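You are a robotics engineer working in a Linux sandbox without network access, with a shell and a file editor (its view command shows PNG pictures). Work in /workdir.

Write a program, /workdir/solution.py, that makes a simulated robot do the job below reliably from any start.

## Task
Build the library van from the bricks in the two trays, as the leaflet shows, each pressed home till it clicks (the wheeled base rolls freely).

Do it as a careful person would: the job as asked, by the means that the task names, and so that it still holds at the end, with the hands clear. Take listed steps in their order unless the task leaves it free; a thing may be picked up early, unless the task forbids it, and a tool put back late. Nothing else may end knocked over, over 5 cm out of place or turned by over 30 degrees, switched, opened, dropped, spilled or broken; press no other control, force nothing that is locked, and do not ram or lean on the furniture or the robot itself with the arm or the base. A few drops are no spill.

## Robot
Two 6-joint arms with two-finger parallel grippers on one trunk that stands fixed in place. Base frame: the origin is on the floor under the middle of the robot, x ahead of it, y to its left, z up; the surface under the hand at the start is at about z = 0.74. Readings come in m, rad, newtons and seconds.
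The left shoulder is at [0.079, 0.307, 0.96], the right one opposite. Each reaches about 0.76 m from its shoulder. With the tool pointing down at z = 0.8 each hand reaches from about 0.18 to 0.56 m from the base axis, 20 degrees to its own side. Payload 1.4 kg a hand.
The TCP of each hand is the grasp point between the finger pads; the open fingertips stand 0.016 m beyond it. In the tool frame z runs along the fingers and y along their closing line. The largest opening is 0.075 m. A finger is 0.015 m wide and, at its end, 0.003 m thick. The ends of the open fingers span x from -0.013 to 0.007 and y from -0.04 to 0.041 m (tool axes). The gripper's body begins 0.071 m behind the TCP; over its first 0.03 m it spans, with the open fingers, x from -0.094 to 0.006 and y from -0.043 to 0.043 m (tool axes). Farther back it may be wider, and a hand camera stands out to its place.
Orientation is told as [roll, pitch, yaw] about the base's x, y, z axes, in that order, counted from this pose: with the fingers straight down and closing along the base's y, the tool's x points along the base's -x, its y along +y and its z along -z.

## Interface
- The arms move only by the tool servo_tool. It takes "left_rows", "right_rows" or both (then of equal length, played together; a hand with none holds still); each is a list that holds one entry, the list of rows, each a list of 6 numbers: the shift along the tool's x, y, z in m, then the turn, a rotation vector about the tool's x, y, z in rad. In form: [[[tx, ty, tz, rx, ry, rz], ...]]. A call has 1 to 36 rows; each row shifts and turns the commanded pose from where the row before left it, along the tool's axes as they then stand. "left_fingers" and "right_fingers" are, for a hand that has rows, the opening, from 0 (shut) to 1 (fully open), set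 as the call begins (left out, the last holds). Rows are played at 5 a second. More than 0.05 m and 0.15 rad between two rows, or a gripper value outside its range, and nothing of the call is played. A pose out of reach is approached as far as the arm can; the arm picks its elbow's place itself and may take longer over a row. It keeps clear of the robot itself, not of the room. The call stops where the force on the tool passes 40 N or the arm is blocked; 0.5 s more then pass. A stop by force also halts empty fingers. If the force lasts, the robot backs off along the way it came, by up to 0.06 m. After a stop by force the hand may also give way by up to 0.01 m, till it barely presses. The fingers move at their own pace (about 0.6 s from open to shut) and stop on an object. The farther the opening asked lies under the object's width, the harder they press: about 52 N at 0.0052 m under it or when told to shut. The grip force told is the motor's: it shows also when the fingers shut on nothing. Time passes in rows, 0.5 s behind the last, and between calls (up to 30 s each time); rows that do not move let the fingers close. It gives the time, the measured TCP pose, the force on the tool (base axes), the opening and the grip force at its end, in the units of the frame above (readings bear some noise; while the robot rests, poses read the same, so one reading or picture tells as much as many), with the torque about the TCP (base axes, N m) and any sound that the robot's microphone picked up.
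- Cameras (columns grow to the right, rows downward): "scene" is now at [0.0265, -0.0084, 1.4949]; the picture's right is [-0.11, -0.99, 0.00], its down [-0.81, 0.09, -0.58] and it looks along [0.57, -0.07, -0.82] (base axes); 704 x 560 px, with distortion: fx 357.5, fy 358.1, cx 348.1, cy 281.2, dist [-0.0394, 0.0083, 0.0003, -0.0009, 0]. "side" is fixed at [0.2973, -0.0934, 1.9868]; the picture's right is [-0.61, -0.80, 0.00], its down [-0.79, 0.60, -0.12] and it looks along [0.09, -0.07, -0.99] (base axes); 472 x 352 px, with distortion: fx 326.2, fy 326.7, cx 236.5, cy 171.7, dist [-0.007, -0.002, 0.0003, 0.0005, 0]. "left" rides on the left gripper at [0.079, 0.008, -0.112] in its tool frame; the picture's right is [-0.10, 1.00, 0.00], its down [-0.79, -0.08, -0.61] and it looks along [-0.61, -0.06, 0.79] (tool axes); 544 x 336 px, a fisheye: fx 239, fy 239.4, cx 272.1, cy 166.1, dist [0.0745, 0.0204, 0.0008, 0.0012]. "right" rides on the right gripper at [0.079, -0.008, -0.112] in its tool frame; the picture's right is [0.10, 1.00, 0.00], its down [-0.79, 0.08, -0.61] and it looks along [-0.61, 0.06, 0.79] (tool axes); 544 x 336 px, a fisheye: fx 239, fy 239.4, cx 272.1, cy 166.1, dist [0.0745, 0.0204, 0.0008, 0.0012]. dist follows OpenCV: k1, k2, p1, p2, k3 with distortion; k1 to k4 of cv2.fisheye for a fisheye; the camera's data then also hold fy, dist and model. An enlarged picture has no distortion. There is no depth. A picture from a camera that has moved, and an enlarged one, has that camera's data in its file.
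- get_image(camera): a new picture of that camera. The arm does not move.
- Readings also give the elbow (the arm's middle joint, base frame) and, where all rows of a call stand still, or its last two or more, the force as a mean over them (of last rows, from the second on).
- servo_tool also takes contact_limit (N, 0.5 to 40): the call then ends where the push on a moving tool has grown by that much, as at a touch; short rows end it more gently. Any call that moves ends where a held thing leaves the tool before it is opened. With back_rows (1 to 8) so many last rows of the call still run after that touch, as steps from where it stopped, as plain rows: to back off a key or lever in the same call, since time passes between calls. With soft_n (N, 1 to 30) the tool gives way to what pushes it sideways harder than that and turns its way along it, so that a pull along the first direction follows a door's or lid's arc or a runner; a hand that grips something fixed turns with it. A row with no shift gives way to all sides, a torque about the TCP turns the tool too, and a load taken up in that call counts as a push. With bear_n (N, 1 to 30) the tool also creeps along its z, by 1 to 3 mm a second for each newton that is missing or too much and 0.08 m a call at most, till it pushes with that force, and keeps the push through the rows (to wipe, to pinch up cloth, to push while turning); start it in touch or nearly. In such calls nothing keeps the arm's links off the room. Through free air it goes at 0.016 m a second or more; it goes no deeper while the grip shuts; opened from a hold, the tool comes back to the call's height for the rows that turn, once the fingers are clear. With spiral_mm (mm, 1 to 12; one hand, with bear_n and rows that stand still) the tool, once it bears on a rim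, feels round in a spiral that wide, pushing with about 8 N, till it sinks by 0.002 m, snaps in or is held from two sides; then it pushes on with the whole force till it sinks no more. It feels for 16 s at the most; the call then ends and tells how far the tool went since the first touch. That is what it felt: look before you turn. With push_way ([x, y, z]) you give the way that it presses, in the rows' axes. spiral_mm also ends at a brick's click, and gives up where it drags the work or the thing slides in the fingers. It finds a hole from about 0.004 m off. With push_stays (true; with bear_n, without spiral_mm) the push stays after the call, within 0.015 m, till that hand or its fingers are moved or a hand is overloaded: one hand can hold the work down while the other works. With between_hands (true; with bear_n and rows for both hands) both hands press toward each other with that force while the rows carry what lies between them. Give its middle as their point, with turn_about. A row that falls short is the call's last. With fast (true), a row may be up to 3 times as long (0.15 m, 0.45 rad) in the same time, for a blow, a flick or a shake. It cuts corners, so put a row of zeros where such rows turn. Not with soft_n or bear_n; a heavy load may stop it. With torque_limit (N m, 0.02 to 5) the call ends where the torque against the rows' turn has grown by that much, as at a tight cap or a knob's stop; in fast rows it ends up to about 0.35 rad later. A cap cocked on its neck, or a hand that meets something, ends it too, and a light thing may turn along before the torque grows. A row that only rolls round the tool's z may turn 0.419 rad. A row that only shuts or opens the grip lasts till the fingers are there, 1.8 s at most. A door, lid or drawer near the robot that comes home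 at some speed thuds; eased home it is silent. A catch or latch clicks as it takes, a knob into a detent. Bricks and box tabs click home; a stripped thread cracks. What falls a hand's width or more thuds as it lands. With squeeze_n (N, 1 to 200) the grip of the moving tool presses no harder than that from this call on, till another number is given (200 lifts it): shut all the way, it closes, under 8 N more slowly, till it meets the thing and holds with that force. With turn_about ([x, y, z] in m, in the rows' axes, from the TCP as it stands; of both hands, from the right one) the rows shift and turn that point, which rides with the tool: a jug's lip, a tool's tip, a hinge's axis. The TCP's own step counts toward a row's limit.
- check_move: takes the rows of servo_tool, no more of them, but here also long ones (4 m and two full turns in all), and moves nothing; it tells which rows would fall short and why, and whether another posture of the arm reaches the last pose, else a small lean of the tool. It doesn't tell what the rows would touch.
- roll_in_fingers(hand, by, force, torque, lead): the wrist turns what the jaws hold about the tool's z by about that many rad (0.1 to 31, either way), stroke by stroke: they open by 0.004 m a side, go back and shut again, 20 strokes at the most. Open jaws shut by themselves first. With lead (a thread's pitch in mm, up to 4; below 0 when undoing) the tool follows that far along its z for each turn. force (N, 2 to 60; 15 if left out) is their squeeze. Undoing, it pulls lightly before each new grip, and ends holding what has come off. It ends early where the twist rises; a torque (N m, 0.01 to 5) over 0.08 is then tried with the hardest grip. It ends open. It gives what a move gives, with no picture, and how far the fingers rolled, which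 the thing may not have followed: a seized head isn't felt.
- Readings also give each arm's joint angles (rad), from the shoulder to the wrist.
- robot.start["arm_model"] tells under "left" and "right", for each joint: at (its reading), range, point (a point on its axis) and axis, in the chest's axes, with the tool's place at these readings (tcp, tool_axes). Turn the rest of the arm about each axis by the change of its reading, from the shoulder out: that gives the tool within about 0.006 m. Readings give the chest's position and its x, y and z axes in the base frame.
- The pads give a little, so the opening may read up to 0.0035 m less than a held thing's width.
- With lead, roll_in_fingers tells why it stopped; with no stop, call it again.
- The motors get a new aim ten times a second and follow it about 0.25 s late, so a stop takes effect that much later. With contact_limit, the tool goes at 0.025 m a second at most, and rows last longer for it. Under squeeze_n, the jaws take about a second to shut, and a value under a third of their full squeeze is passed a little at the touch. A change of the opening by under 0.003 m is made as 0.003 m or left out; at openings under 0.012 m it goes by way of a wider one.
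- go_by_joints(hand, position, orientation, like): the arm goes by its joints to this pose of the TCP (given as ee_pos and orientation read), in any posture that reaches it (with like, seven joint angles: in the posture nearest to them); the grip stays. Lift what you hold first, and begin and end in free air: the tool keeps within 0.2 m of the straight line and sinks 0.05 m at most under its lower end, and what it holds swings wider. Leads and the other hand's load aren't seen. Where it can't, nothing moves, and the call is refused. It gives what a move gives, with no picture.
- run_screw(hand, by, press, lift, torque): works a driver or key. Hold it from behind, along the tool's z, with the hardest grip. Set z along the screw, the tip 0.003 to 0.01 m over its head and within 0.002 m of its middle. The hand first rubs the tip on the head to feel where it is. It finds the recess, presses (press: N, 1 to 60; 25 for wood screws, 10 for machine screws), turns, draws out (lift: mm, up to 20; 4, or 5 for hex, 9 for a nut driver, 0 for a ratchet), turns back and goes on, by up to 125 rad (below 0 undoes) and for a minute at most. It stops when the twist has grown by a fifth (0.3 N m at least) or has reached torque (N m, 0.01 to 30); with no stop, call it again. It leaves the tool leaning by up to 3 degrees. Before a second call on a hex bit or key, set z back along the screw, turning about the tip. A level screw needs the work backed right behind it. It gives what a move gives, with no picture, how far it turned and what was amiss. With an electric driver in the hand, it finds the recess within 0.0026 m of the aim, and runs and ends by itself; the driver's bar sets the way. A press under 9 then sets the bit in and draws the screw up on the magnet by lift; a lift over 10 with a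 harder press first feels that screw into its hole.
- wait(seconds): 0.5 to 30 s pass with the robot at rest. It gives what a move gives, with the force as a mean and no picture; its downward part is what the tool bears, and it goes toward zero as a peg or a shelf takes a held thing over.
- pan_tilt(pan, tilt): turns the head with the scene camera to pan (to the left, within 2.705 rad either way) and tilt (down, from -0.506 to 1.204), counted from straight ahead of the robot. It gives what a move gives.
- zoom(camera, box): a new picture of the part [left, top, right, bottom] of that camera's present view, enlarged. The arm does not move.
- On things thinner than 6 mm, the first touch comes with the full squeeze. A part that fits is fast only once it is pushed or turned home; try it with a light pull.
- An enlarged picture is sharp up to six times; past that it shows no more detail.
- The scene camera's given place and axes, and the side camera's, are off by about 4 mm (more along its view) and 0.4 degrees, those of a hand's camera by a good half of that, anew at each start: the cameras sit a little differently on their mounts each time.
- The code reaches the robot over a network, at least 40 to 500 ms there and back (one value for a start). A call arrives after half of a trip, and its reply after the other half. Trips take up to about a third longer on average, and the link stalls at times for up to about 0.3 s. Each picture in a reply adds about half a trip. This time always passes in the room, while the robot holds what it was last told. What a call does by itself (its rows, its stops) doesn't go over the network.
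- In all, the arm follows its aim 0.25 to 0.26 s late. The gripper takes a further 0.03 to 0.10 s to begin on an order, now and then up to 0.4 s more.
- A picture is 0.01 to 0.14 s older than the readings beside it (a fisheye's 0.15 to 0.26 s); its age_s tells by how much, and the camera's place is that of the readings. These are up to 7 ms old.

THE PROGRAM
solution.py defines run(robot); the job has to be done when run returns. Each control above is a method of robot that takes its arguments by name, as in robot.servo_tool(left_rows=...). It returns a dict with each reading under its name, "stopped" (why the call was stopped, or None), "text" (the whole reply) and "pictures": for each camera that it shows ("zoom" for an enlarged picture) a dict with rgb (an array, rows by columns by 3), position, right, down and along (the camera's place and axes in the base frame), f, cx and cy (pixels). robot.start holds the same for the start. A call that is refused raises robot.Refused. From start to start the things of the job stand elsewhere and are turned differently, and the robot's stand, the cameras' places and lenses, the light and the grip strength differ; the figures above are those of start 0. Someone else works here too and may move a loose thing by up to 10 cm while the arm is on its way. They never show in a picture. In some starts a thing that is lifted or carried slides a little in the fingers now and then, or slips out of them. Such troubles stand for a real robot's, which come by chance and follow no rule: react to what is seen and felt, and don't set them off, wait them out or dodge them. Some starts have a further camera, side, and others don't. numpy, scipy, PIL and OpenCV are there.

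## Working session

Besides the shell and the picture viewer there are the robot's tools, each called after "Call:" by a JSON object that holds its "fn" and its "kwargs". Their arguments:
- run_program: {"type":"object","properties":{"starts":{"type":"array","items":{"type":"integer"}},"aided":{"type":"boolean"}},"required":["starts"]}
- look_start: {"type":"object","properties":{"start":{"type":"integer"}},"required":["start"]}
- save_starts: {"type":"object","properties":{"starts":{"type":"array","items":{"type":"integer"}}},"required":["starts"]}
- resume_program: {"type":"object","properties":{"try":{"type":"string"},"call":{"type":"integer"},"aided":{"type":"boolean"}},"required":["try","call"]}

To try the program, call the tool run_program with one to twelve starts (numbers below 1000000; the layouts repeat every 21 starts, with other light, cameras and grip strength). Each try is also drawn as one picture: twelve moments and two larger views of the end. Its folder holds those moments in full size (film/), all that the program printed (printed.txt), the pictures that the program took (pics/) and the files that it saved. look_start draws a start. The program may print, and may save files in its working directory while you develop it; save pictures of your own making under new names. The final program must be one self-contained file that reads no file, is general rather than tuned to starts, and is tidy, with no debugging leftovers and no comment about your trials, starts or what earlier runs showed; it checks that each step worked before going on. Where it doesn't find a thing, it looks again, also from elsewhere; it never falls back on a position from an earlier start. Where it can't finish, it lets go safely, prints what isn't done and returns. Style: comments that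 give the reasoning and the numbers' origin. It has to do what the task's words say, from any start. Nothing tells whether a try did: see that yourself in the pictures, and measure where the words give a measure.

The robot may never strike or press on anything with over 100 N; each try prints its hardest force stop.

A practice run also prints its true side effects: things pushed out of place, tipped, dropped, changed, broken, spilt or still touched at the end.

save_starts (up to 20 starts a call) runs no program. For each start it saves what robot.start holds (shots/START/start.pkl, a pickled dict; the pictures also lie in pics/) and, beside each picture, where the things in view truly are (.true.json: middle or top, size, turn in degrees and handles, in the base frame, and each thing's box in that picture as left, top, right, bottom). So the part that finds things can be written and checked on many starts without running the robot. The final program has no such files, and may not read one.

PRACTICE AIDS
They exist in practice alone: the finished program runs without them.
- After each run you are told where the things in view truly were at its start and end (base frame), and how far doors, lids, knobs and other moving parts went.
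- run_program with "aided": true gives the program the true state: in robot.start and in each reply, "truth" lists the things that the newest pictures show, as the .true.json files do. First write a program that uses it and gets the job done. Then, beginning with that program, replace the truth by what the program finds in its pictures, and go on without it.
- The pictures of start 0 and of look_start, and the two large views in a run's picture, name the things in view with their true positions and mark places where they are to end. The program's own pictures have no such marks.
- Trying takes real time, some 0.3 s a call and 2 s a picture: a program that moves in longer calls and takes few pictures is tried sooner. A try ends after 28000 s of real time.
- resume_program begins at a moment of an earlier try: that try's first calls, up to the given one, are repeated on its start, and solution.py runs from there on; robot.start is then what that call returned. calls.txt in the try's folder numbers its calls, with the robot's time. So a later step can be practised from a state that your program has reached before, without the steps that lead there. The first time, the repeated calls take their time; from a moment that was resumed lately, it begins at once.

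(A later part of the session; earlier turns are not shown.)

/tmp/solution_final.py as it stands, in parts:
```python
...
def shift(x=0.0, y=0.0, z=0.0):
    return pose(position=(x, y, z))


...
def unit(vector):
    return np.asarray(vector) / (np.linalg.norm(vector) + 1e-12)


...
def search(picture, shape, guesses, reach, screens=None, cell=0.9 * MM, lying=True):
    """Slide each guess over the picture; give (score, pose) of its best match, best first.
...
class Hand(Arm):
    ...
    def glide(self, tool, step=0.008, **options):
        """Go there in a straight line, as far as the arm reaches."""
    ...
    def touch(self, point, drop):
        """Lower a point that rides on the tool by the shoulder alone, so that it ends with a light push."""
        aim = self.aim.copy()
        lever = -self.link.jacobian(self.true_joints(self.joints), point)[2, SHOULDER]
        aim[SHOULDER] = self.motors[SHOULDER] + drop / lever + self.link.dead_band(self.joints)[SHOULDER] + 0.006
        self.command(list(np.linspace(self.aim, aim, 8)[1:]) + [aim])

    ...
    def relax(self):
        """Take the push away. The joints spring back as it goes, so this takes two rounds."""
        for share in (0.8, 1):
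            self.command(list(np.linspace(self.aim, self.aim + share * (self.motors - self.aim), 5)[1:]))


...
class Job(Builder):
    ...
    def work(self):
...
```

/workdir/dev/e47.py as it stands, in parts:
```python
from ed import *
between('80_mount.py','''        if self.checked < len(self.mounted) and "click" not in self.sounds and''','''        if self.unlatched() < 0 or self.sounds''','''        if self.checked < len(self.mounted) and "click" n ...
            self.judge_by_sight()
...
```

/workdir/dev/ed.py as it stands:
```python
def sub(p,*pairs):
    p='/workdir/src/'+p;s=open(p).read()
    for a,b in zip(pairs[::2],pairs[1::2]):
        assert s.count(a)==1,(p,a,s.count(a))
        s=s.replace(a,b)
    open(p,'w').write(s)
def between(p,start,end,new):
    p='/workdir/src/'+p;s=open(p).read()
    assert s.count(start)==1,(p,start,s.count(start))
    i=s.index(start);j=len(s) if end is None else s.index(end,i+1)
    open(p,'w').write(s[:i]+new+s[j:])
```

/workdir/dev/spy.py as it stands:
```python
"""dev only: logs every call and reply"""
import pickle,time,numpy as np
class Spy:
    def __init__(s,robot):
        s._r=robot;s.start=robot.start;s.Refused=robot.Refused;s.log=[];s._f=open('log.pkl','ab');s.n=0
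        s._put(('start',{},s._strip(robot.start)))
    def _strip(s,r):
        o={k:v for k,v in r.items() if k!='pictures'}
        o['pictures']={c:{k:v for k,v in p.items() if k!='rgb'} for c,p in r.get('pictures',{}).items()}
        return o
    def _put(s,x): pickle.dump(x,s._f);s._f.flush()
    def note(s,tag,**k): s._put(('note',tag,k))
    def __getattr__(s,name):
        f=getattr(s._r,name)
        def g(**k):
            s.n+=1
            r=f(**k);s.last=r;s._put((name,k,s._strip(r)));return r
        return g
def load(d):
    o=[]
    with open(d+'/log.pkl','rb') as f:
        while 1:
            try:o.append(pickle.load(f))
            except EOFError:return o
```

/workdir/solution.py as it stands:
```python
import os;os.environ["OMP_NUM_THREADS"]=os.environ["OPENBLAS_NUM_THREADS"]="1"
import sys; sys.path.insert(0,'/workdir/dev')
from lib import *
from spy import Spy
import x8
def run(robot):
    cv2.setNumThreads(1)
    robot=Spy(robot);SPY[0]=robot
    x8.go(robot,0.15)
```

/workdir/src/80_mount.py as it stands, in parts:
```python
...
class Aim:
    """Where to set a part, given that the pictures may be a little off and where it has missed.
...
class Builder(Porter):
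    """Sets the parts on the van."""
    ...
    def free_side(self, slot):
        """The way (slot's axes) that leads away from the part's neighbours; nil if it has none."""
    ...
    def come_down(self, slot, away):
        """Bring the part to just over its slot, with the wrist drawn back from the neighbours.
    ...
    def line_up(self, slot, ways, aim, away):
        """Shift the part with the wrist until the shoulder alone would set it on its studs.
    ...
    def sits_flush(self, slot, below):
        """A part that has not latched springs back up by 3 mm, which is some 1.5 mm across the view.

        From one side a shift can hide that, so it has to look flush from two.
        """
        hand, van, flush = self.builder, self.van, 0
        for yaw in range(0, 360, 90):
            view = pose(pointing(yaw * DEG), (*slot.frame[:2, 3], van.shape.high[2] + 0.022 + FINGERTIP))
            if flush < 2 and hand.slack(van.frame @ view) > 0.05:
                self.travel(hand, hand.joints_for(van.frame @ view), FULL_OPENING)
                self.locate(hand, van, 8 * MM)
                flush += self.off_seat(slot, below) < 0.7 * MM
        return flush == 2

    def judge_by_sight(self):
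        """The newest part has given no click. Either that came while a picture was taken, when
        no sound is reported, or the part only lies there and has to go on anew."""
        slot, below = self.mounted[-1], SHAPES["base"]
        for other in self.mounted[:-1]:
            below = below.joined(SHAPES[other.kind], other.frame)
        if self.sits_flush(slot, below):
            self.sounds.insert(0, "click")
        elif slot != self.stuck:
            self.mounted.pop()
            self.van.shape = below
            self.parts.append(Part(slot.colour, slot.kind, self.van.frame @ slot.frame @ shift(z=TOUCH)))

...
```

Call:
{"fn": "run_program", "kwargs": {"starts": [184,182,197,169,174,186]}}

```text
start 184: the program ran to its end; ended at 3070 s after 1536 calls; force stops 0; side effects: none; picture: runs/061_start184/film.png
truly, at the start (base frame, m): black wheeled base middle [0.534, -0.041, 0.758], turned 73.0 degrees; teal two-by-four brick middle [0.604, -0.231, 0.752], turned 96.0 degrees; teal two-by-four brick middle [0.444, -0.198, 0.752], turned 51.0 degrees; teal two-by-four brick middle [0.453, 0.207, 0.758], turned 64.0 degrees; teal two-by-four sloped brick middle [0.664, -0.168, 0.752], turned -172.0 degrees; red one-by-two brick middle [0.659, 0.029, 0.752], turned 22.0 degrees; yellow one-by-two brick middle [0.403, 0.125, 0.758], turned 164.0 degrees; blue one-by-two brick middle [0.635, 0.195, 0.758], turned -94.0 degrees; green one-by-two brick middle [0.539, -0.519, 0.758], turned 91.0 degrees; purple one-by-two brick middle [0.359, -0.108, 0.752], turned -73.0 degrees; orange one-by-two brick middle [0.491, 0.429, 0.752], turned 44.0 degrees; white one-by-two window frame middle [0.411, -0.518, 0.767], turned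 -171.0 degrees; white one-by-two window frame middle [0.646, -0.387, 0.767], turned 82.0 degrees; white one-by-four window frame middle [0.521, -0.18, 0.761], turned -148.0 degrees; white one-by-four window frame middle [0.342, -0.207, 0.761], turned 172.0 degrees; teal two-by-four building plate middle [0.316, 0.139, 0.745], turned 81.0 degrees
truly, at the end (base frame, m): black wheeled base middle [0.389, -0.17, 0.758], turned -69.0 degrees; teal two-by-four brick middle [0.395, -0.185, 0.784], turned 21.0 degrees; teal two-by-four brick middle [0.363, -0.146, 0.784], turned -69.0 degrees; teal two-by-four brick middle [0.393, -0.135, 0.784], turned 111.0 degrees; teal two-by-four sloped brick middle [0.406, -0.215, 0.784], turned -69.0 degrees; red one-by-two brick middle [0.375, -0.133, 0.803], turned 21.0 degrees; yellow one-by-two brick middle [0.38, -0.148, 0.803], turned 21.0 degrees; blue one-by-two brick middle [0.386, -0.163, 0.803], turned 21.0 degrees; green one-by-two brick middle [0.375, -0.133, 0.822], turned 21.0 degrees; purple one-by-two brick middle [0.38, -0.148, 0.822], turned -159.0 degrees; orange one-by-two brick middle [0.386, -0.163, 0.822], turned 21.0 degrees; white one-by-two window frame middle [0.372, -0.194, 0.812], turned 111.0 degrees; white one-by-two window frame middle [0.417, -0.177, 0.812], turned 111.0 degrees; white one-by-four window frame middle [0.369, -0.118, 0.813], turned -159.0 degrees; white one-by-four window frame middle [0.403, -0.208, 0.812], turned 21.0 degrees; teal two-by-four building plate middle [0.393, -0.135, 0.835], turned -69.0 degrees
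Starting the step anew: the teal brick 2x4 lies elsewhere than was thought.
Starting the step anew: the teal brick 2x4 has to be taken in another way.

start 182: the program ran to its end; ended at 3442 s after 1668 calls; force stops 0; side effects: none; picture: runs/061_start182/film.png
truly, at the start (base frame, m): black wheeled base middle [0.559, -0.065, 0.758], turned 93.0 degrees; teal two-by-four brick middle [0.398, -0.483, 0.758], turned 147.0 degrees; teal two-by-four brick middle [0.57, -0.313, 0.758], turned -178.0 degrees; teal two-by-four brick middle [0.325, 0.238, 0.752], turned 179.0 degrees; teal two-by-four sloped brick middle [0.457, -0.137, 0.752], turned -84.0 degrees; red one-by-two brick middle [0.41, 0.254, 0.758], turned -5.0 degrees; yellow one-by-two brick middle [0.614, 0.26, 0.758], turned -12.0 degrees; blue one-by-two brick middle [0.572, 0.297, 0.758], turned -77.0 degrees; green one-by-two brick middle [0.374, -0.143, 0.752], turned 99.0 degrees; purple one-by-two brick middle [0.594, -0.413, 0.758], turned 58.0 degrees; orange one-by-two brick middle [0.341, 0.374, 0.752], turned 141.0 degrees; white one-by-two window frame middle [0.473, -0.2, 0.761], turned -165.0 degrees; white one-by-two window frame middle [0.445, -0.594, 0.761], turned 166.0 degrees; white one-by-four window frame middle [0.527, -0.403, 0.767], turned -132.0 degrees; white one-by-four window frame middle [0.313, -0.412, 0.761], turned 81.0 degrees; teal two-by-four building plate middle [0.567, 0.111, 0.751], turned -127.0 degrees
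truly, at the end (base frame, m): black wheeled base middle [0.389, -0.164, 0.758], turned 112.0 degrees; teal two-by-four brick middle [0.387, -0.2, 0.784], turned 112.0 degrees; teal two-by-four brick middle [0.383, -0.149, 0.784], turned 22.0 degrees; teal two-by-four brick middle [0.416, -0.188, 0.784], turned -68.0 degrees; teal two-by-four sloped brick middle [0.371, -0.12, 0.784], turned 112.0 degrees; red one-by-two brick middle [0.405, -0.201, 0.803], turned -158.0 degrees; yellow one-by-two brick middle [0.399, -0.186, 0.803], turned 22.0 degrees; blue one-by-two brick middle [0.393, -0.172, 0.803], turned 22.0 degrees; green one-by-two brick middle [0.405, -0.201, 0.822], turned -158.0 degrees; purple one-by-two brick middle [0.399, -0.186, 0.822], turned -158.0 degrees; orange one-by-two brick middle [0.393, -0.172, 0.822], turned -157.0 degrees; white one-by-two window frame middle [0.361, -0.159, 0.812], turned 112.0 degrees; white one-by-two window frame middle [0.406, -0.14, 0.813], turned 112.0 degrees; white one-by-four window frame middle [0.411, -0.216, 0.813], turned -158.0 degrees; white one-by-four window frame middle [0.374, -0.127, 0.813], turned -158.0 degrees; teal two-by-four building plate middle [0.416, -0.188, 0.835], turned -67.0 degrees

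start 197: the program ran to its end; ended at 3470 s after 1690 calls; force stops 0; side effects: none; picture: runs/061_start197/film.png
truly, at the start (base frame, m): black wheeled base middle [0.58, 0.006, 0.758], turned 165.0 degrees; teal two-by-four brick middle [0.553, -0.528, 0.752], turned -28.0 degrees; teal two-by-four brick middle [0.646, -0.339, 0.758], turned -79.0 degrees; teal two-by-four brick middle [0.609, 0.338, 0.758], turned -76.0 degrees; teal two-by-four sloped brick middle [0.43, 0.005, 0.752], turned -179.0 degrees; red one-by-two brick middle [0.68, 0.4, 0.758], turned -156.0 degrees; yellow one-by-two brick middle [0.575, 0.253, 0.758], turned -77.0 degrees; blue one-by-two brick middle [0.374, 0.374, 0.752], turned 158.0 degrees; green one-by-two brick middle [0.432, -0.215, 0.758], turned 148.0 degrees; purple one-by-two brick middle [0.431, -0.354, 0.758], turned 78.0 degrees; orange one-by-two brick middle [0.56, 0.407, 0.758], turned 169.0 degrees; white one-by-two window frame middle [0.531, -0.088, 0.761], turned 141.0 degrees; white one-by-two window frame middle [0.361, -0.37, 0.761], turned 89.0 degrees; white one-by-four window frame middle [0.576, -0.32, 0.767], turned -174.0 degrees; white one-by-four window frame middle [0.701, 0.011, 0.761], turned -57.0 degrees; teal two-by-four building plate middle [0.595, 0.133, 0.745], turned -115.0 degrees
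truly, at the end (base frame, m): black wheeled base middle [0.464, -0.246, 0.764], turned -84.0 degrees; teal two-by-four brick middle [0.445, -0.216, 0.79], turned 96.0 degrees; teal two-by-four brick middle [0.466, -0.262, 0.79], turned -174.0 degrees; teal two-by-four brick middle [0.477, -0.213, 0.79], turned -84.0 degrees; teal two-by-four sloped brick middle [0.469, -0.294, 0.79], turned -84.0 degrees; red one-by-two brick middle [0.46, -0.206, 0.809], turned 6.0 degrees; yellow one-by-two brick middle [0.462, -0.222, 0.809], turned -174.0 degrees; blue one-by-two brick middle [0.463, -0.238, 0.809], turned -174.0 degrees; green one-by-two brick middle [0.46, -0.206, 0.828], turned -174.0 degrees; purple one-by-two brick middle [0.462, -0.222, 0.828], turned 6.0 degrees; orange one-by-two brick middle [0.463, -0.238, 0.828], turned 6.0 degrees; white one-by-two window frame middle [0.49, -0.26, 0.818], turned -84.0 degrees; white one-by-two window frame middle [0.442, -0.265, 0.818], turned 96.0 degrees; white one-by-four window frame middle [0.468, -0.286, 0.819], turned 6.0 degrees; white one-by-four window frame middle [0.458, -0.19, 0.818], turned 6.0 degrees; teal two-by-four building plate middle [0.477, -0.213, 0.841], turned -84.0 degrees

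start 169: the program ran to its end; ended at 3140 s after 1428 calls; force stops 0; side effects: none; picture: runs/061_start169/film.png
truly, at the start (base frame, m): black wheeled base middle [0.48, -0.037, 0.758], turned 158.0 degrees; teal two-by-four brick middle [0.669, -0.353, 0.758], turned 177.0 degrees; teal two-by-four brick middle [0.476, -0.413, 0.758], turned 104.0 degrees; teal two-by-four brick middle [0.644, -0.049, 0.752], turned -73.0 degrees; teal two-by-four sloped brick middle [0.352, -0.147, 0.752], turned -48.0 degrees; red one-by-two brick middle [0.576, 0.06, 0.752], turned 20.0 degrees; yellow one-by-two brick middle [0.703, 0.364, 0.752], turned -130.0 degrees; blue one-by-two brick middle [0.592, 0.158, 0.758], turned 80.0 degrees; green one-by-two brick middle [0.641, -0.188, 0.752], turned -40.0 degrees; purple one-by-two brick middle [0.623, -0.421, 0.758], turned -64.0 degrees; orange one-by-two brick middle [0.366, 0.073, 0.752], turned 24.0 degrees; white one-by-two window frame middle [0.33, -0.334, 0.761], turned 108.0 degrees; white one-by-two window frame middle [0.337, -0.384, 0.761], turned -118.0 degrees; white one-by-four window frame middle [0.331, -0.242, 0.761], turned -89.0 degrees; white one-by-four window frame middle [0.437, -0.149, 0.761], turned 14.0 degrees; teal two-by-four building plate middle [0.549, 0.309, 0.751], turned -7.0 degrees
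truly, at the end (base frame, m): black wheeled base middle [0.39, -0.154, 0.758], turned -66.0 degrees; teal two-by-four brick middle [0.391, -0.118, 0.784], turned 114.0 degrees; teal two-by-four brick middle [0.362, -0.131, 0.784], turned -66.0 degrees; teal two-by-four brick middle [0.396, -0.169, 0.784], turned -156.0 degrees; teal two-by-four sloped brick middle [0.409, -0.198, 0.784], turned -66.0 degrees; red one-by-two brick middle [0.373, -0.117, 0.803], turned 24.0 degrees; yellow one-by-two brick middle [0.38, -0.132, 0.803], turned 24.0 degrees; blue one-by-two brick middle [0.386, -0.147, 0.803], turned -156.0 degrees; green one-by-two brick middle [0.373, -0.117, 0.822], turned 24.0 degrees; purple one-by-two brick middle [0.38, -0.132, 0.822], turned -157.0 degrees; orange one-by-two brick middle [0.386, -0.147, 0.822], turned -156.0 degrees; white one-by-two window frame middle [0.374, -0.178, 0.813], turned 114.0 degrees; white one-by-two window frame middle [0.418, -0.159, 0.813], turned 114.0 degrees; white one-by-four window frame middle [0.367, -0.103, 0.813], turned 24.0 degrees; white one-by-four window frame middle [0.406, -0.191, 0.812], turned 24.0 degrees; teal two-by-four building plate middle [0.391, -0.118, 0.835], turned 114.0 degrees

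start 174: the program ran to its end; ended at 3122 s after 1710 calls; force stops 0; side effects: none; picture: runs/061_start174/film.png
truly, at the start (base frame, m): black wheeled base middle [0.55, 0.068, 0.758], turned -93.0 degrees; teal two-by-four brick middle [0.699, 0.037, 0.752], turned -77.0 degrees; teal two-by-four brick middle [0.65, -0.321, 0.758], turned 53.0 degrees; teal two-by-four brick middle [0.581, 0.408, 0.758], turned 135.0 degrees; teal two-by-four sloped brick middle [0.544, -0.072, 0.752], turned 129.0 degrees; red one-by-two brick middle [0.661, 0.405, 0.758], turned 52.0 degrees; yellow one-by-two brick middle [0.355, 0.462, 0.752], turned -49.0 degrees; blue one-by-two brick middle [0.459, 0.34, 0.758], turned -21.0 degrees; green one-by-two brick middle [0.34, 0.017, 0.752], turned 177.0 degrees; purple one-by-two brick middle [0.39, -0.447, 0.752], turned -159.0 degrees; orange one-by-two brick middle [0.528, 0.222, 0.758], turned -163.0 degrees; white one-by-two window frame middle [0.448, -0.085, 0.761], turned -65.0 degrees; white one-by-two window frame middle [0.458, -0.289, 0.767], turned 128.0 degrees; white one-by-four window frame middle [0.358, -0.045, 0.761], turned -116.0 degrees; white one-by-four window frame middle [0.454, -0.004, 0.761], turned -123.0 degrees; teal two-by-four building plate middle [0.68, 0.314, 0.751], turned -178.0 degrees
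truly, at the end (base frame, m): black wheeled base middle [0.415, 0.143, 0.758], turned -119.0 degrees; teal two-by-four brick middle [0.422, 0.157, 0.784], turned -29.0 degrees; teal two-by-four brick middle [0.413, 0.107, 0.784], turned 61.0 degrees; teal two-by-four brick middle [0.385, 0.122, 0.784], turned 61.0 degrees; teal two-by-four sloped brick middle [0.438, 0.185, 0.784], turned 61.0 degrees; red one-by-two brick middle [0.395, 0.108, 0.803], turned -29.0 degrees; yellow one-by-two brick middle [0.403, 0.122, 0.803], turned -29.0 degrees; blue one-by-two brick middle [0.411, 0.136, 0.803], turned -29.0 degrees; green one-by-two brick middle [0.395, 0.108, 0.822], turned 151.0 degrees; purple one-by-two brick middle [0.403, 0.122, 0.822], turned 151.0 degrees; orange one-by-two brick middle [0.411, 0.136, 0.822], turned 151.0 degrees; white one-by-two window frame middle [0.443, 0.145, 0.813], turned -119.0 degrees; white one-by-two window frame middle [0.401, 0.168, 0.812], turned -119.0 degrees; white one-by-four window frame middle [0.434, 0.178, 0.813], turned -29.0 degrees; white one-by-four window frame middle [0.387, 0.094, 0.813], turned -29.0 degrees; teal two-by-four building plate middle [0.413, 0.107, 0.835], turned 61.0 degrees
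Starting the step anew: the teal brick 2x4 lies elsewhere than was thought.
Starting the step anew: the green brick 1x2 has to be taken in another way.
Starting the step anew: the purple brick 1x2 has to be taken in another way.

start 186: the program ran to its end; ended at 3187 s after 1750 calls; force stops 0; side effects: none; picture: runs/061_start186/film.png
truly, at the start (base frame, m): black wheeled base middle [0.504, 0.009, 0.758], turned -73.0 degrees; teal two-by-four brick middle [0.477, -0.391, 0.758], turned -175.0 degrees; teal two-by-four brick middle [0.373, -0.088, 0.752], turned -139.0 degrees; teal two-by-four brick middle [0.4, 0.046, 0.752], turned -68.0 degrees; teal two-by-four sloped brick middle [0.285, -0.014, 0.752], turned -99.0 degrees; red one-by-two brick middle [0.619, 0.04, 0.752], turned 91.0 degrees; yellow one-by-two brick middle [0.333, 0.365, 0.758], turned -56.0 degrees; blue one-by-two brick middle [0.377, 0.155, 0.752], turned -127.0 degrees; green one-by-two brick middle [0.555, -0.336, 0.758], turned -135.0 degrees; purple one-by-two brick middle [0.425, -0.264, 0.758], turned -150.0 degrees; orange one-by-two brick middle [0.368, 0.255, 0.758], turned 17.0 degrees; white one-by-two window frame middle [0.656, -0.01, 0.761], turned 64.0 degrees; white one-by-two window frame middle [0.548, -0.4, 0.767], turned 87.0 degrees; white one-by-four window frame middle [0.565, -0.207, 0.767], turned -6.0 degrees; white one-by-four window frame middle [0.379, -0.03, 0.761], turned -1.0 degrees; teal two-by-four building plate middle [0.646, 0.542, 0.745], turned 147.0 degrees
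truly, at the end (base frame, m): black wheeled base middle [0.353, 0.109, 0.758], turned 57.0 degrees; teal two-by-four brick middle [0.344, 0.095, 0.784], turned -33.0 degrees; teal two-by-four brick middle [0.384, 0.127, 0.784], turned -123.0 degrees; teal two-by-four brick middle [0.357, 0.144, 0.784], turned -123.0 degrees; teal two-by-four sloped brick middle [0.327, 0.069, 0.784], turned -123.0 degrees; red one-by-two brick middle [0.375, 0.142, 0.803], turned 147.0 degrees; yellow one-by-two brick middle [0.366, 0.129, 0.803], turned 147.0 degrees; blue one-by-two brick middle [0.358, 0.115, 0.803], turned 147.0 degrees; green one-by-two brick middle [0.375, 0.142, 0.822], turned 147.0 degrees; purple one-by-two brick middle [0.366, 0.129, 0.822], turned 147.0 degrees; orange one-by-two brick middle [0.358, 0.115, 0.822], turned 147.0 degrees; white one-by-two window frame middle [0.365, 0.082, 0.813], turned 57.0 degrees; white one-by-two window frame middle [0.324, 0.108, 0.813], turned -123.0 degrees; white one-by-four window frame middle [0.384, 0.156, 0.813], turned 147.0 degrees; white one-by-four window frame middle [0.331, 0.075, 0.813], turned -33.0 degrees; teal two-by-four building plate middle [0.384, 0.127, 0.835], turned 57.0 degrees
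```

```bash
cd /workdir && python dev/build.py && cat > dev/y2.py <<'E'
import glob,re,collections
rows=[]
for d in sorted(glob.glob('runs/061*')):
    s=[]
    for l in open(d+'/notes.txt'):
        if ' SIGHT ' in l: s.append((l.split()[0],re.search(r'off=(\S+)',l)[1],re.search(r'scores=(.*)',l)[1]))
        elif ' VERDICT ' in l:
            b=eval(re.search(r'before=(\[.*?\])',l)[1]);a=eval(re.search(r'after=(\[.*?\])',l)[1])
            rows.append((re.search(r'slot=(.*) flush',l)[1],d[-3:],re.search(r'flush=(\w+)',l)[1],b,a,s));s=[]
        elif ' AFTER ' in l:
            if s: print(d[-3:],'second',rows[-1][0],[x[1] for x in s],l.strip())
            s=[]
C=collections.Counter((str(r[3]),str(r[4]),r[2]) for r in rows);print(C)
print('latched offs',sorted(float(x[1]) for r in rows if r[3]==['click']==r[4] for x in r[5])[-25:])
print('latched scores',sorted(min(map(float,x[2].strip('[]').split())) for r in rows if r[3]==['click']==r[4] for x in r[5])[:10])
for r in sorted(rows):
    if not r[3]==['click']==r[4] or r[2]=='False' or len(r[5])>2: print(r[0],r[1],r[2],r[3],r[4],' '.join(f'{a}:{b}' for a,b,c in r[5]))
E
python dev/y2.py; grep -c WITHHELD runs/061*/notes.txt
```

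```text
/workdir/solution.py 2863 lines
169 second white window 1x2 at (1, -1.5) ['0.38', '0.206'] 790 AFTER true=['click'] n=11 loose=0
169 second white plate 3x4 at (1.5, 0) ['0.145', '0.275'] 1247 AFTER true=['click'] n=17 loose=0
174 second teal brick 2x4 at (-2, -1) ['0.0835', '0.0751'] 282 AFTER true=['click'] n=2 loose=0
174 second white window 1x2 at (1, 1.5) ['0.321', '0.153'] 1036 AFTER true=['click'] n=11 loose=0
174 second white plate 3x4 at (1.5, 0) ['0.0712', '0.0997'] 1530 AFTER true=['click'] n=17 loose=0
182 second blue brick 1x2 at (-0.5, 0) ['0.0953', '0.00725'] 591 AFTER true=['click'] n=7 loose=0
184 second red brick 1x2 at (-2.5, 0) ['0.0959', '0.0619'] 486 AFTER true=['click'] n=5 loose=0
184 second white window 1x4 at (-3.5, 0) ['0.115', '0.0207'] 1171 AFTER true=['click'] n=14 loose=0
186 second red brick 1x2 at (-2.5, 0) ['0.0762', '0.0405'] 434 AFTER true=['click'] n=5 loose=0
186 second yellow slope 2x2 at (-3, 0) ['0.105', '0.0693'] 1748 AFTER true=['click'] n=20 loose=0
197 second teal slope 2x4 at (3, 0) ['0.165', '0.162'] 443 AFTER true=['click'] n=4 loose=0
197 second yellow brick 1x2 at (-1.5, 0) ['0.0476', '0.0506'] 617 AFTER true=['click'] n=6 loose=0
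197 second white plate 3x4 at (1.5, 0) ['0.187', '0.225'] 1474 AFTER true=['click'] n=17 loose=0
Counter({("['click']", "['click']", 'True'): 76, ('[]', '[]', 'True'): 41, ("['pop']", "['pop']", 'True'): 2, ("['click', 'pop']", "['click', 'pop']", 'True'): 1})
latched offs [0.313, 0.315, 0.317, 0.319, 0.322, 0.323, 0.327, 0.33, 0.337, 0.349, 0.352, 0.356, 0.357, 0.357, 0.36, 0.362, 0.367, 0.39, 0.414, 0.425, 0.434, 0.471, 0.534, 0.581, 0.668]
latched scores [0.314, 0.35, 0.362, 0.401, 0.413, 0.417, 0.418, 0.419, 0.427, 0.429]
blue brick 1x2 at (-0.5, 0) 169 True [] [] 491:0.486 494:0.372
blue brick 1x2 at (-0.5, 0) 184 True [] [] 613:0.62 616:0.49
blue brick 1x2 at (-0.5, 0) 197 True [] [] 682:0.607 685:0.568
green brick 1x2 at (-2.5, 0) 174 True [] [] 765:0.318 769:0.197
orange brick 1x2 at (-0.5, 0) 182 True ['pop'] ['pop'] 777:0.588 781:0.259
orange brick 1x2 at (-0.5, 0) 197 True [] [] 872:0.347 875:0.282
purple brick 1x2 at (-1.5, 0) 169 True [] [] 646:0.657 649:0.585
purple brick 1x2 at (-1.5, 0) 174 True [] [] 858:0.587 862:0.224
purple brick 1x2 at (-1.5, 0) 186 True [] [] 860:0.608 863:0.575
purple brick 1x2 at (-1.5, 0) 197 True [] [] 784:0.537 787:0.48
red brick 1x2 at (-2.5, 0) 174 True [] [] 527:0.317 531:0.234
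red brick 1x2 at (-2.5, 0) 182 True [] [] 395:0.159 399:0.221
teal brick 2x4 at (-2, -1) 169 True [] [] 116:0.308 119:0.224
teal brick 2x4 at (-2, -1) 174 True [] [] 207:0.184 211:0.199
teal brick 2x4 at (-2, -1) 197 True [] [] 129:0.236 132:0.217
teal brick 2x4 at (-2, 1) 186 True [] [] 167:0.277 170:0.358
teal brick 2x4 at (1, 0) 182 True [] [] 253:0.416 257:0.0961
teal brick 2x4 at (1, 0) 184 True [] [] 285:0.301 288:0.201
teal brick 2x4 at (1, 0) 186 True [] [] 257:0.7 260:0.672
teal plate 2x4 at (-2, -1) 174 True [] [] 1373:0.0956 1377:0.135
teal plate 2x4 at (-2, -1) 184 True [] [] 1212:0.21 1215:0.2
teal plate 2x4 at (-2, 1) 182 True [] [] 1259:0.298 1263:0.143
teal slope 2x4 at (3, 0) 174 True [] [] 424:0.0702 428:0.168
teal slope 2x4 at (3, 0) 182 True [] [] 314:0.135 318:0.17
white plate 3x4 at (1.5, 0) 169 True [] [] 1174:0.206 1177:0.189
white plate 3x4 at (1.5, 0) 174 True [] [] 1454:0.079 1458:0.0834
white plate 3x4 at (1.5, 0) 186 True [] [] 1528:0.17 1531:0.557
white window 1x2 at (1, -1.5) 174 True [] [] 1116:0.245 1120:0.521
white window 1x2 at (1, -1.5) 182 True [] [] 1078:0.606 1082:0.363
white window 1x2 at (1, 1.5) 184 True [] [] 945:0.278 948:0.352
white window 1x4 at (-3.5, 0) 169 True [] [] 954:0.241 957:0.289
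white window 1x4 at (-3.5, 0) 174 True [] [] 1243:0.343 1247:0.143
white window 1x4 at (-3.5, 0) 184 True [] [] 1120:0.258 1123:0.0246
white window 1x4 at (2.5, 0) 169 True ['click', 'pop'] ['click', 'pop'] 875:0.264 878:0.234
white window 1x4 at (2.5, 0) 182 True [] [] 1131:0.463 1135:0.128
white window 1x4 at (2.5, 0) 184 True ['pop'] ['pop'] 1011:0.59 1014:0.461
white window 1x4 at (2.5, 0) 186 True [] [] 1278:0.544 1281:1.02 1284:0.236
yellow brick 1x2 at (-1.5, 0) 169 True [] [] 420:0.557 423:0.515
yellow brick 1x2 at (-1.5, 0) 174 True [] [] 626:0.574 630:0.25
yellow brick 1x2 at (-1.5, 0) 186 True [] [] 485:0.376 488:0.35
yellow slope 2x2 at (-1, 0) 174 True [] [] 1588:0.316 1592:0.399
yellow slope 2x2 at (-1, 0) 182 True [] [] 1487:0.155 1491:0.321
yellow slope 2x2 at (-1, 0) 197 True [] [] 1532:0.306 1535:0.431
yellow slope 2x2 at (-3, 0) 186 True [] [] 1699:0.352 1702:0.373
runs/061_start169/notes.txt:2
runs/061_start174/notes.txt:3
runs/061_start182/notes.txt:1
runs/061_start184/notes.txt:2
runs/061_start186/notes.txt:3
runs/061_start197/notes.txt:3
```

```bash
cd /workdir/dev && cat > e48.py <<'E'
from ed import *
sub('80_mount.py','''        """A part that has not latched springs back up by 3 mm, which is some 1.5 mm across the view.

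        From one side a shift can hide that, so it has to look flush from two.
''','''        """A part that is down reads under 0.7 mm off. One that lies on top of its studs is 4 mm up,
        which is 1.8 mm across the view. From one side a shift can hide that, so it has to look flush from two.
''','''< 0.7 * MM
        return flush == 2''','''< MM
        return flush == 2''','''            self.sounds.insert(0, "click")
''','''            print(f"No click was heard from the {slot}, but it has been pressed and sits flush.")
            self.checked = len(self.mounted)
''')
E
python e48.py && cat > x9.py <<'E'
# dev only: now and then leaves a part lying on top of its studs, and withholds some clicks from the program
from lib import *
def go(robot,p,q):
    job=Job(robot); rng=np.random.default_rng(int(robot.start['pictures']['left']['position'][0]*1e4))
    seat,read,judge,done,true=Builder.seat,Arm.read,Builder.judge_by_sight,[],[]
    def deaf_read(self,reply):
        heard=str(reply.get('heard')); true.extend(re.findall('click|pop',heard))
        if heard=='click' and 'pop' not in self.sounds and rng.random()<p:
            note('WITHHELD'); reply=dict(reply,heard=None)
        read(self,reply)
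    def bad_seat(self,slot):
        true.clear()
        if slot in done or rng.random()>q: return seat(self,slot)
        done.append(slot); hand=self.builder
        away,aim=self.free_side(slot),Aim(slot.kind,unit(hand.hold[0,:2]))
        a=rng.uniform(0,6.283); way=away[:2] if np.linalg.norm(away)>.5 else np.array([np.cos(a),np.sin(a)])
        aim.spot=aim.spot+way*rng.uniform(.9,1.6)*MM; aim.promise=lambda s:float(np.linalg.norm(s-aim.spot)<.3*MM); aim.met_neighbour=lambda s:None
        up=self.line_up(slot,self.come_down(slot,away),aim,away)
        if up is None:
            hand.glide(shift(z=self.van.shape.high[2]-slot.frame[2,3]+3*MM)@hand.tool); return seat(self,slot)
        hand.touch(hand.hold[:3,3],up[1]-3*MM); hand.relax(); note('FAKED',slot=str(slot),spot=up[0]*1e3)
    def noting_judge(self):
        n,slot=len(self.mounted),self.mounted[-1]; judge(self); note('JUDGED',slot=str(slot),kept=n==len(self.mounted),true=list(true))
    Arm.read,Builder.seat,Builder.judge_by_sight=deaf_read,bad_seat,noting_judge
    try: job.work()
    except Enough: pass
E
cd .. && sed -n '/def judge_by_sight/,/def seat/p' src/80_mount.py; cat > solution.py <<'E'
import os;os.environ["OMP_NUM_THREADS"]=os.environ["OPENBLAS_NUM_THREADS"]="1"
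import sys; sys.path.insert(0,'/workdir/dev')
from lib import *
from spy import Spy
import x9
def run(robot):
    cv2.setNumThreads(1)
    robot=Spy(robot);SPY[0]=robot
    x9.go(robot,0.1,0.22)
E
python -c "
import sys; sys.path.insert(0,'dev')
import x9; print('ok')"; rm -rf runs/061*/pics
```

```text
    def judge_by_sight(self):
        """The newest part has given no click. Either that came while a picture was taken, when
        no sound is reported, or the part only lies there and has to go on anew."""
        slot, below = self.mounted[-1], SHAPES["base"]
        for other in self.mounted[:-1]:
            below = below.joined(SHAPES[other.kind], other.frame)
        if self.sits_flush(slot, below):
            print(f"No click was heard from the {slot}, but it has been pressed and sits flush.")
            self.checked = len(self.mounted)
        elif slot != self.stuck:
            self.mounted.pop()
            self.van.shape = below
            self.parts.append(Part(slot.colour, slot.kind, self.van.frame @ slot.frame @ shift(z=TOUCH)))

    def latch(self):
        """Press on the parts that may be unlatched, the newest first, until each has clicked.

        A part that is held is mostly a little tilted and goes down without
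        latching. Under the fingertips it is free to lie flat. After a pop any part
        may be the loose one. But two parts that latch at once sound as one click,
        so once a click has followed, two presses that bring no other clear a part.
        """
        for attempt, index in itertools.product(range(5), reversed(range(len(self.mounted)))):
            suspect = index >= self.checked or "pop" in (self.sounds if attempt < 2 else self.sounds[-1:])
            if suspect and self.unlatched() > 0:
                for place in self.pressing_places(self.mounted[index])[attempt:attempt + 1]:
                    self.press_on(self.mounted[index], *place)
        note("LATCHED", left=self.unlatched())
        if self.checked < len(self.mounted) and "click" not in self.sounds:
            self.judge_by_sight()
        if self.unlatched() < 0 or self.sounds[-1:] != ["click"]:
            self.loose = max(0, self.loose + self.unlatched())
        self.checked = len(self.mounted)
        self.sounds.clear()

    def seat(self, slot):
ok
```

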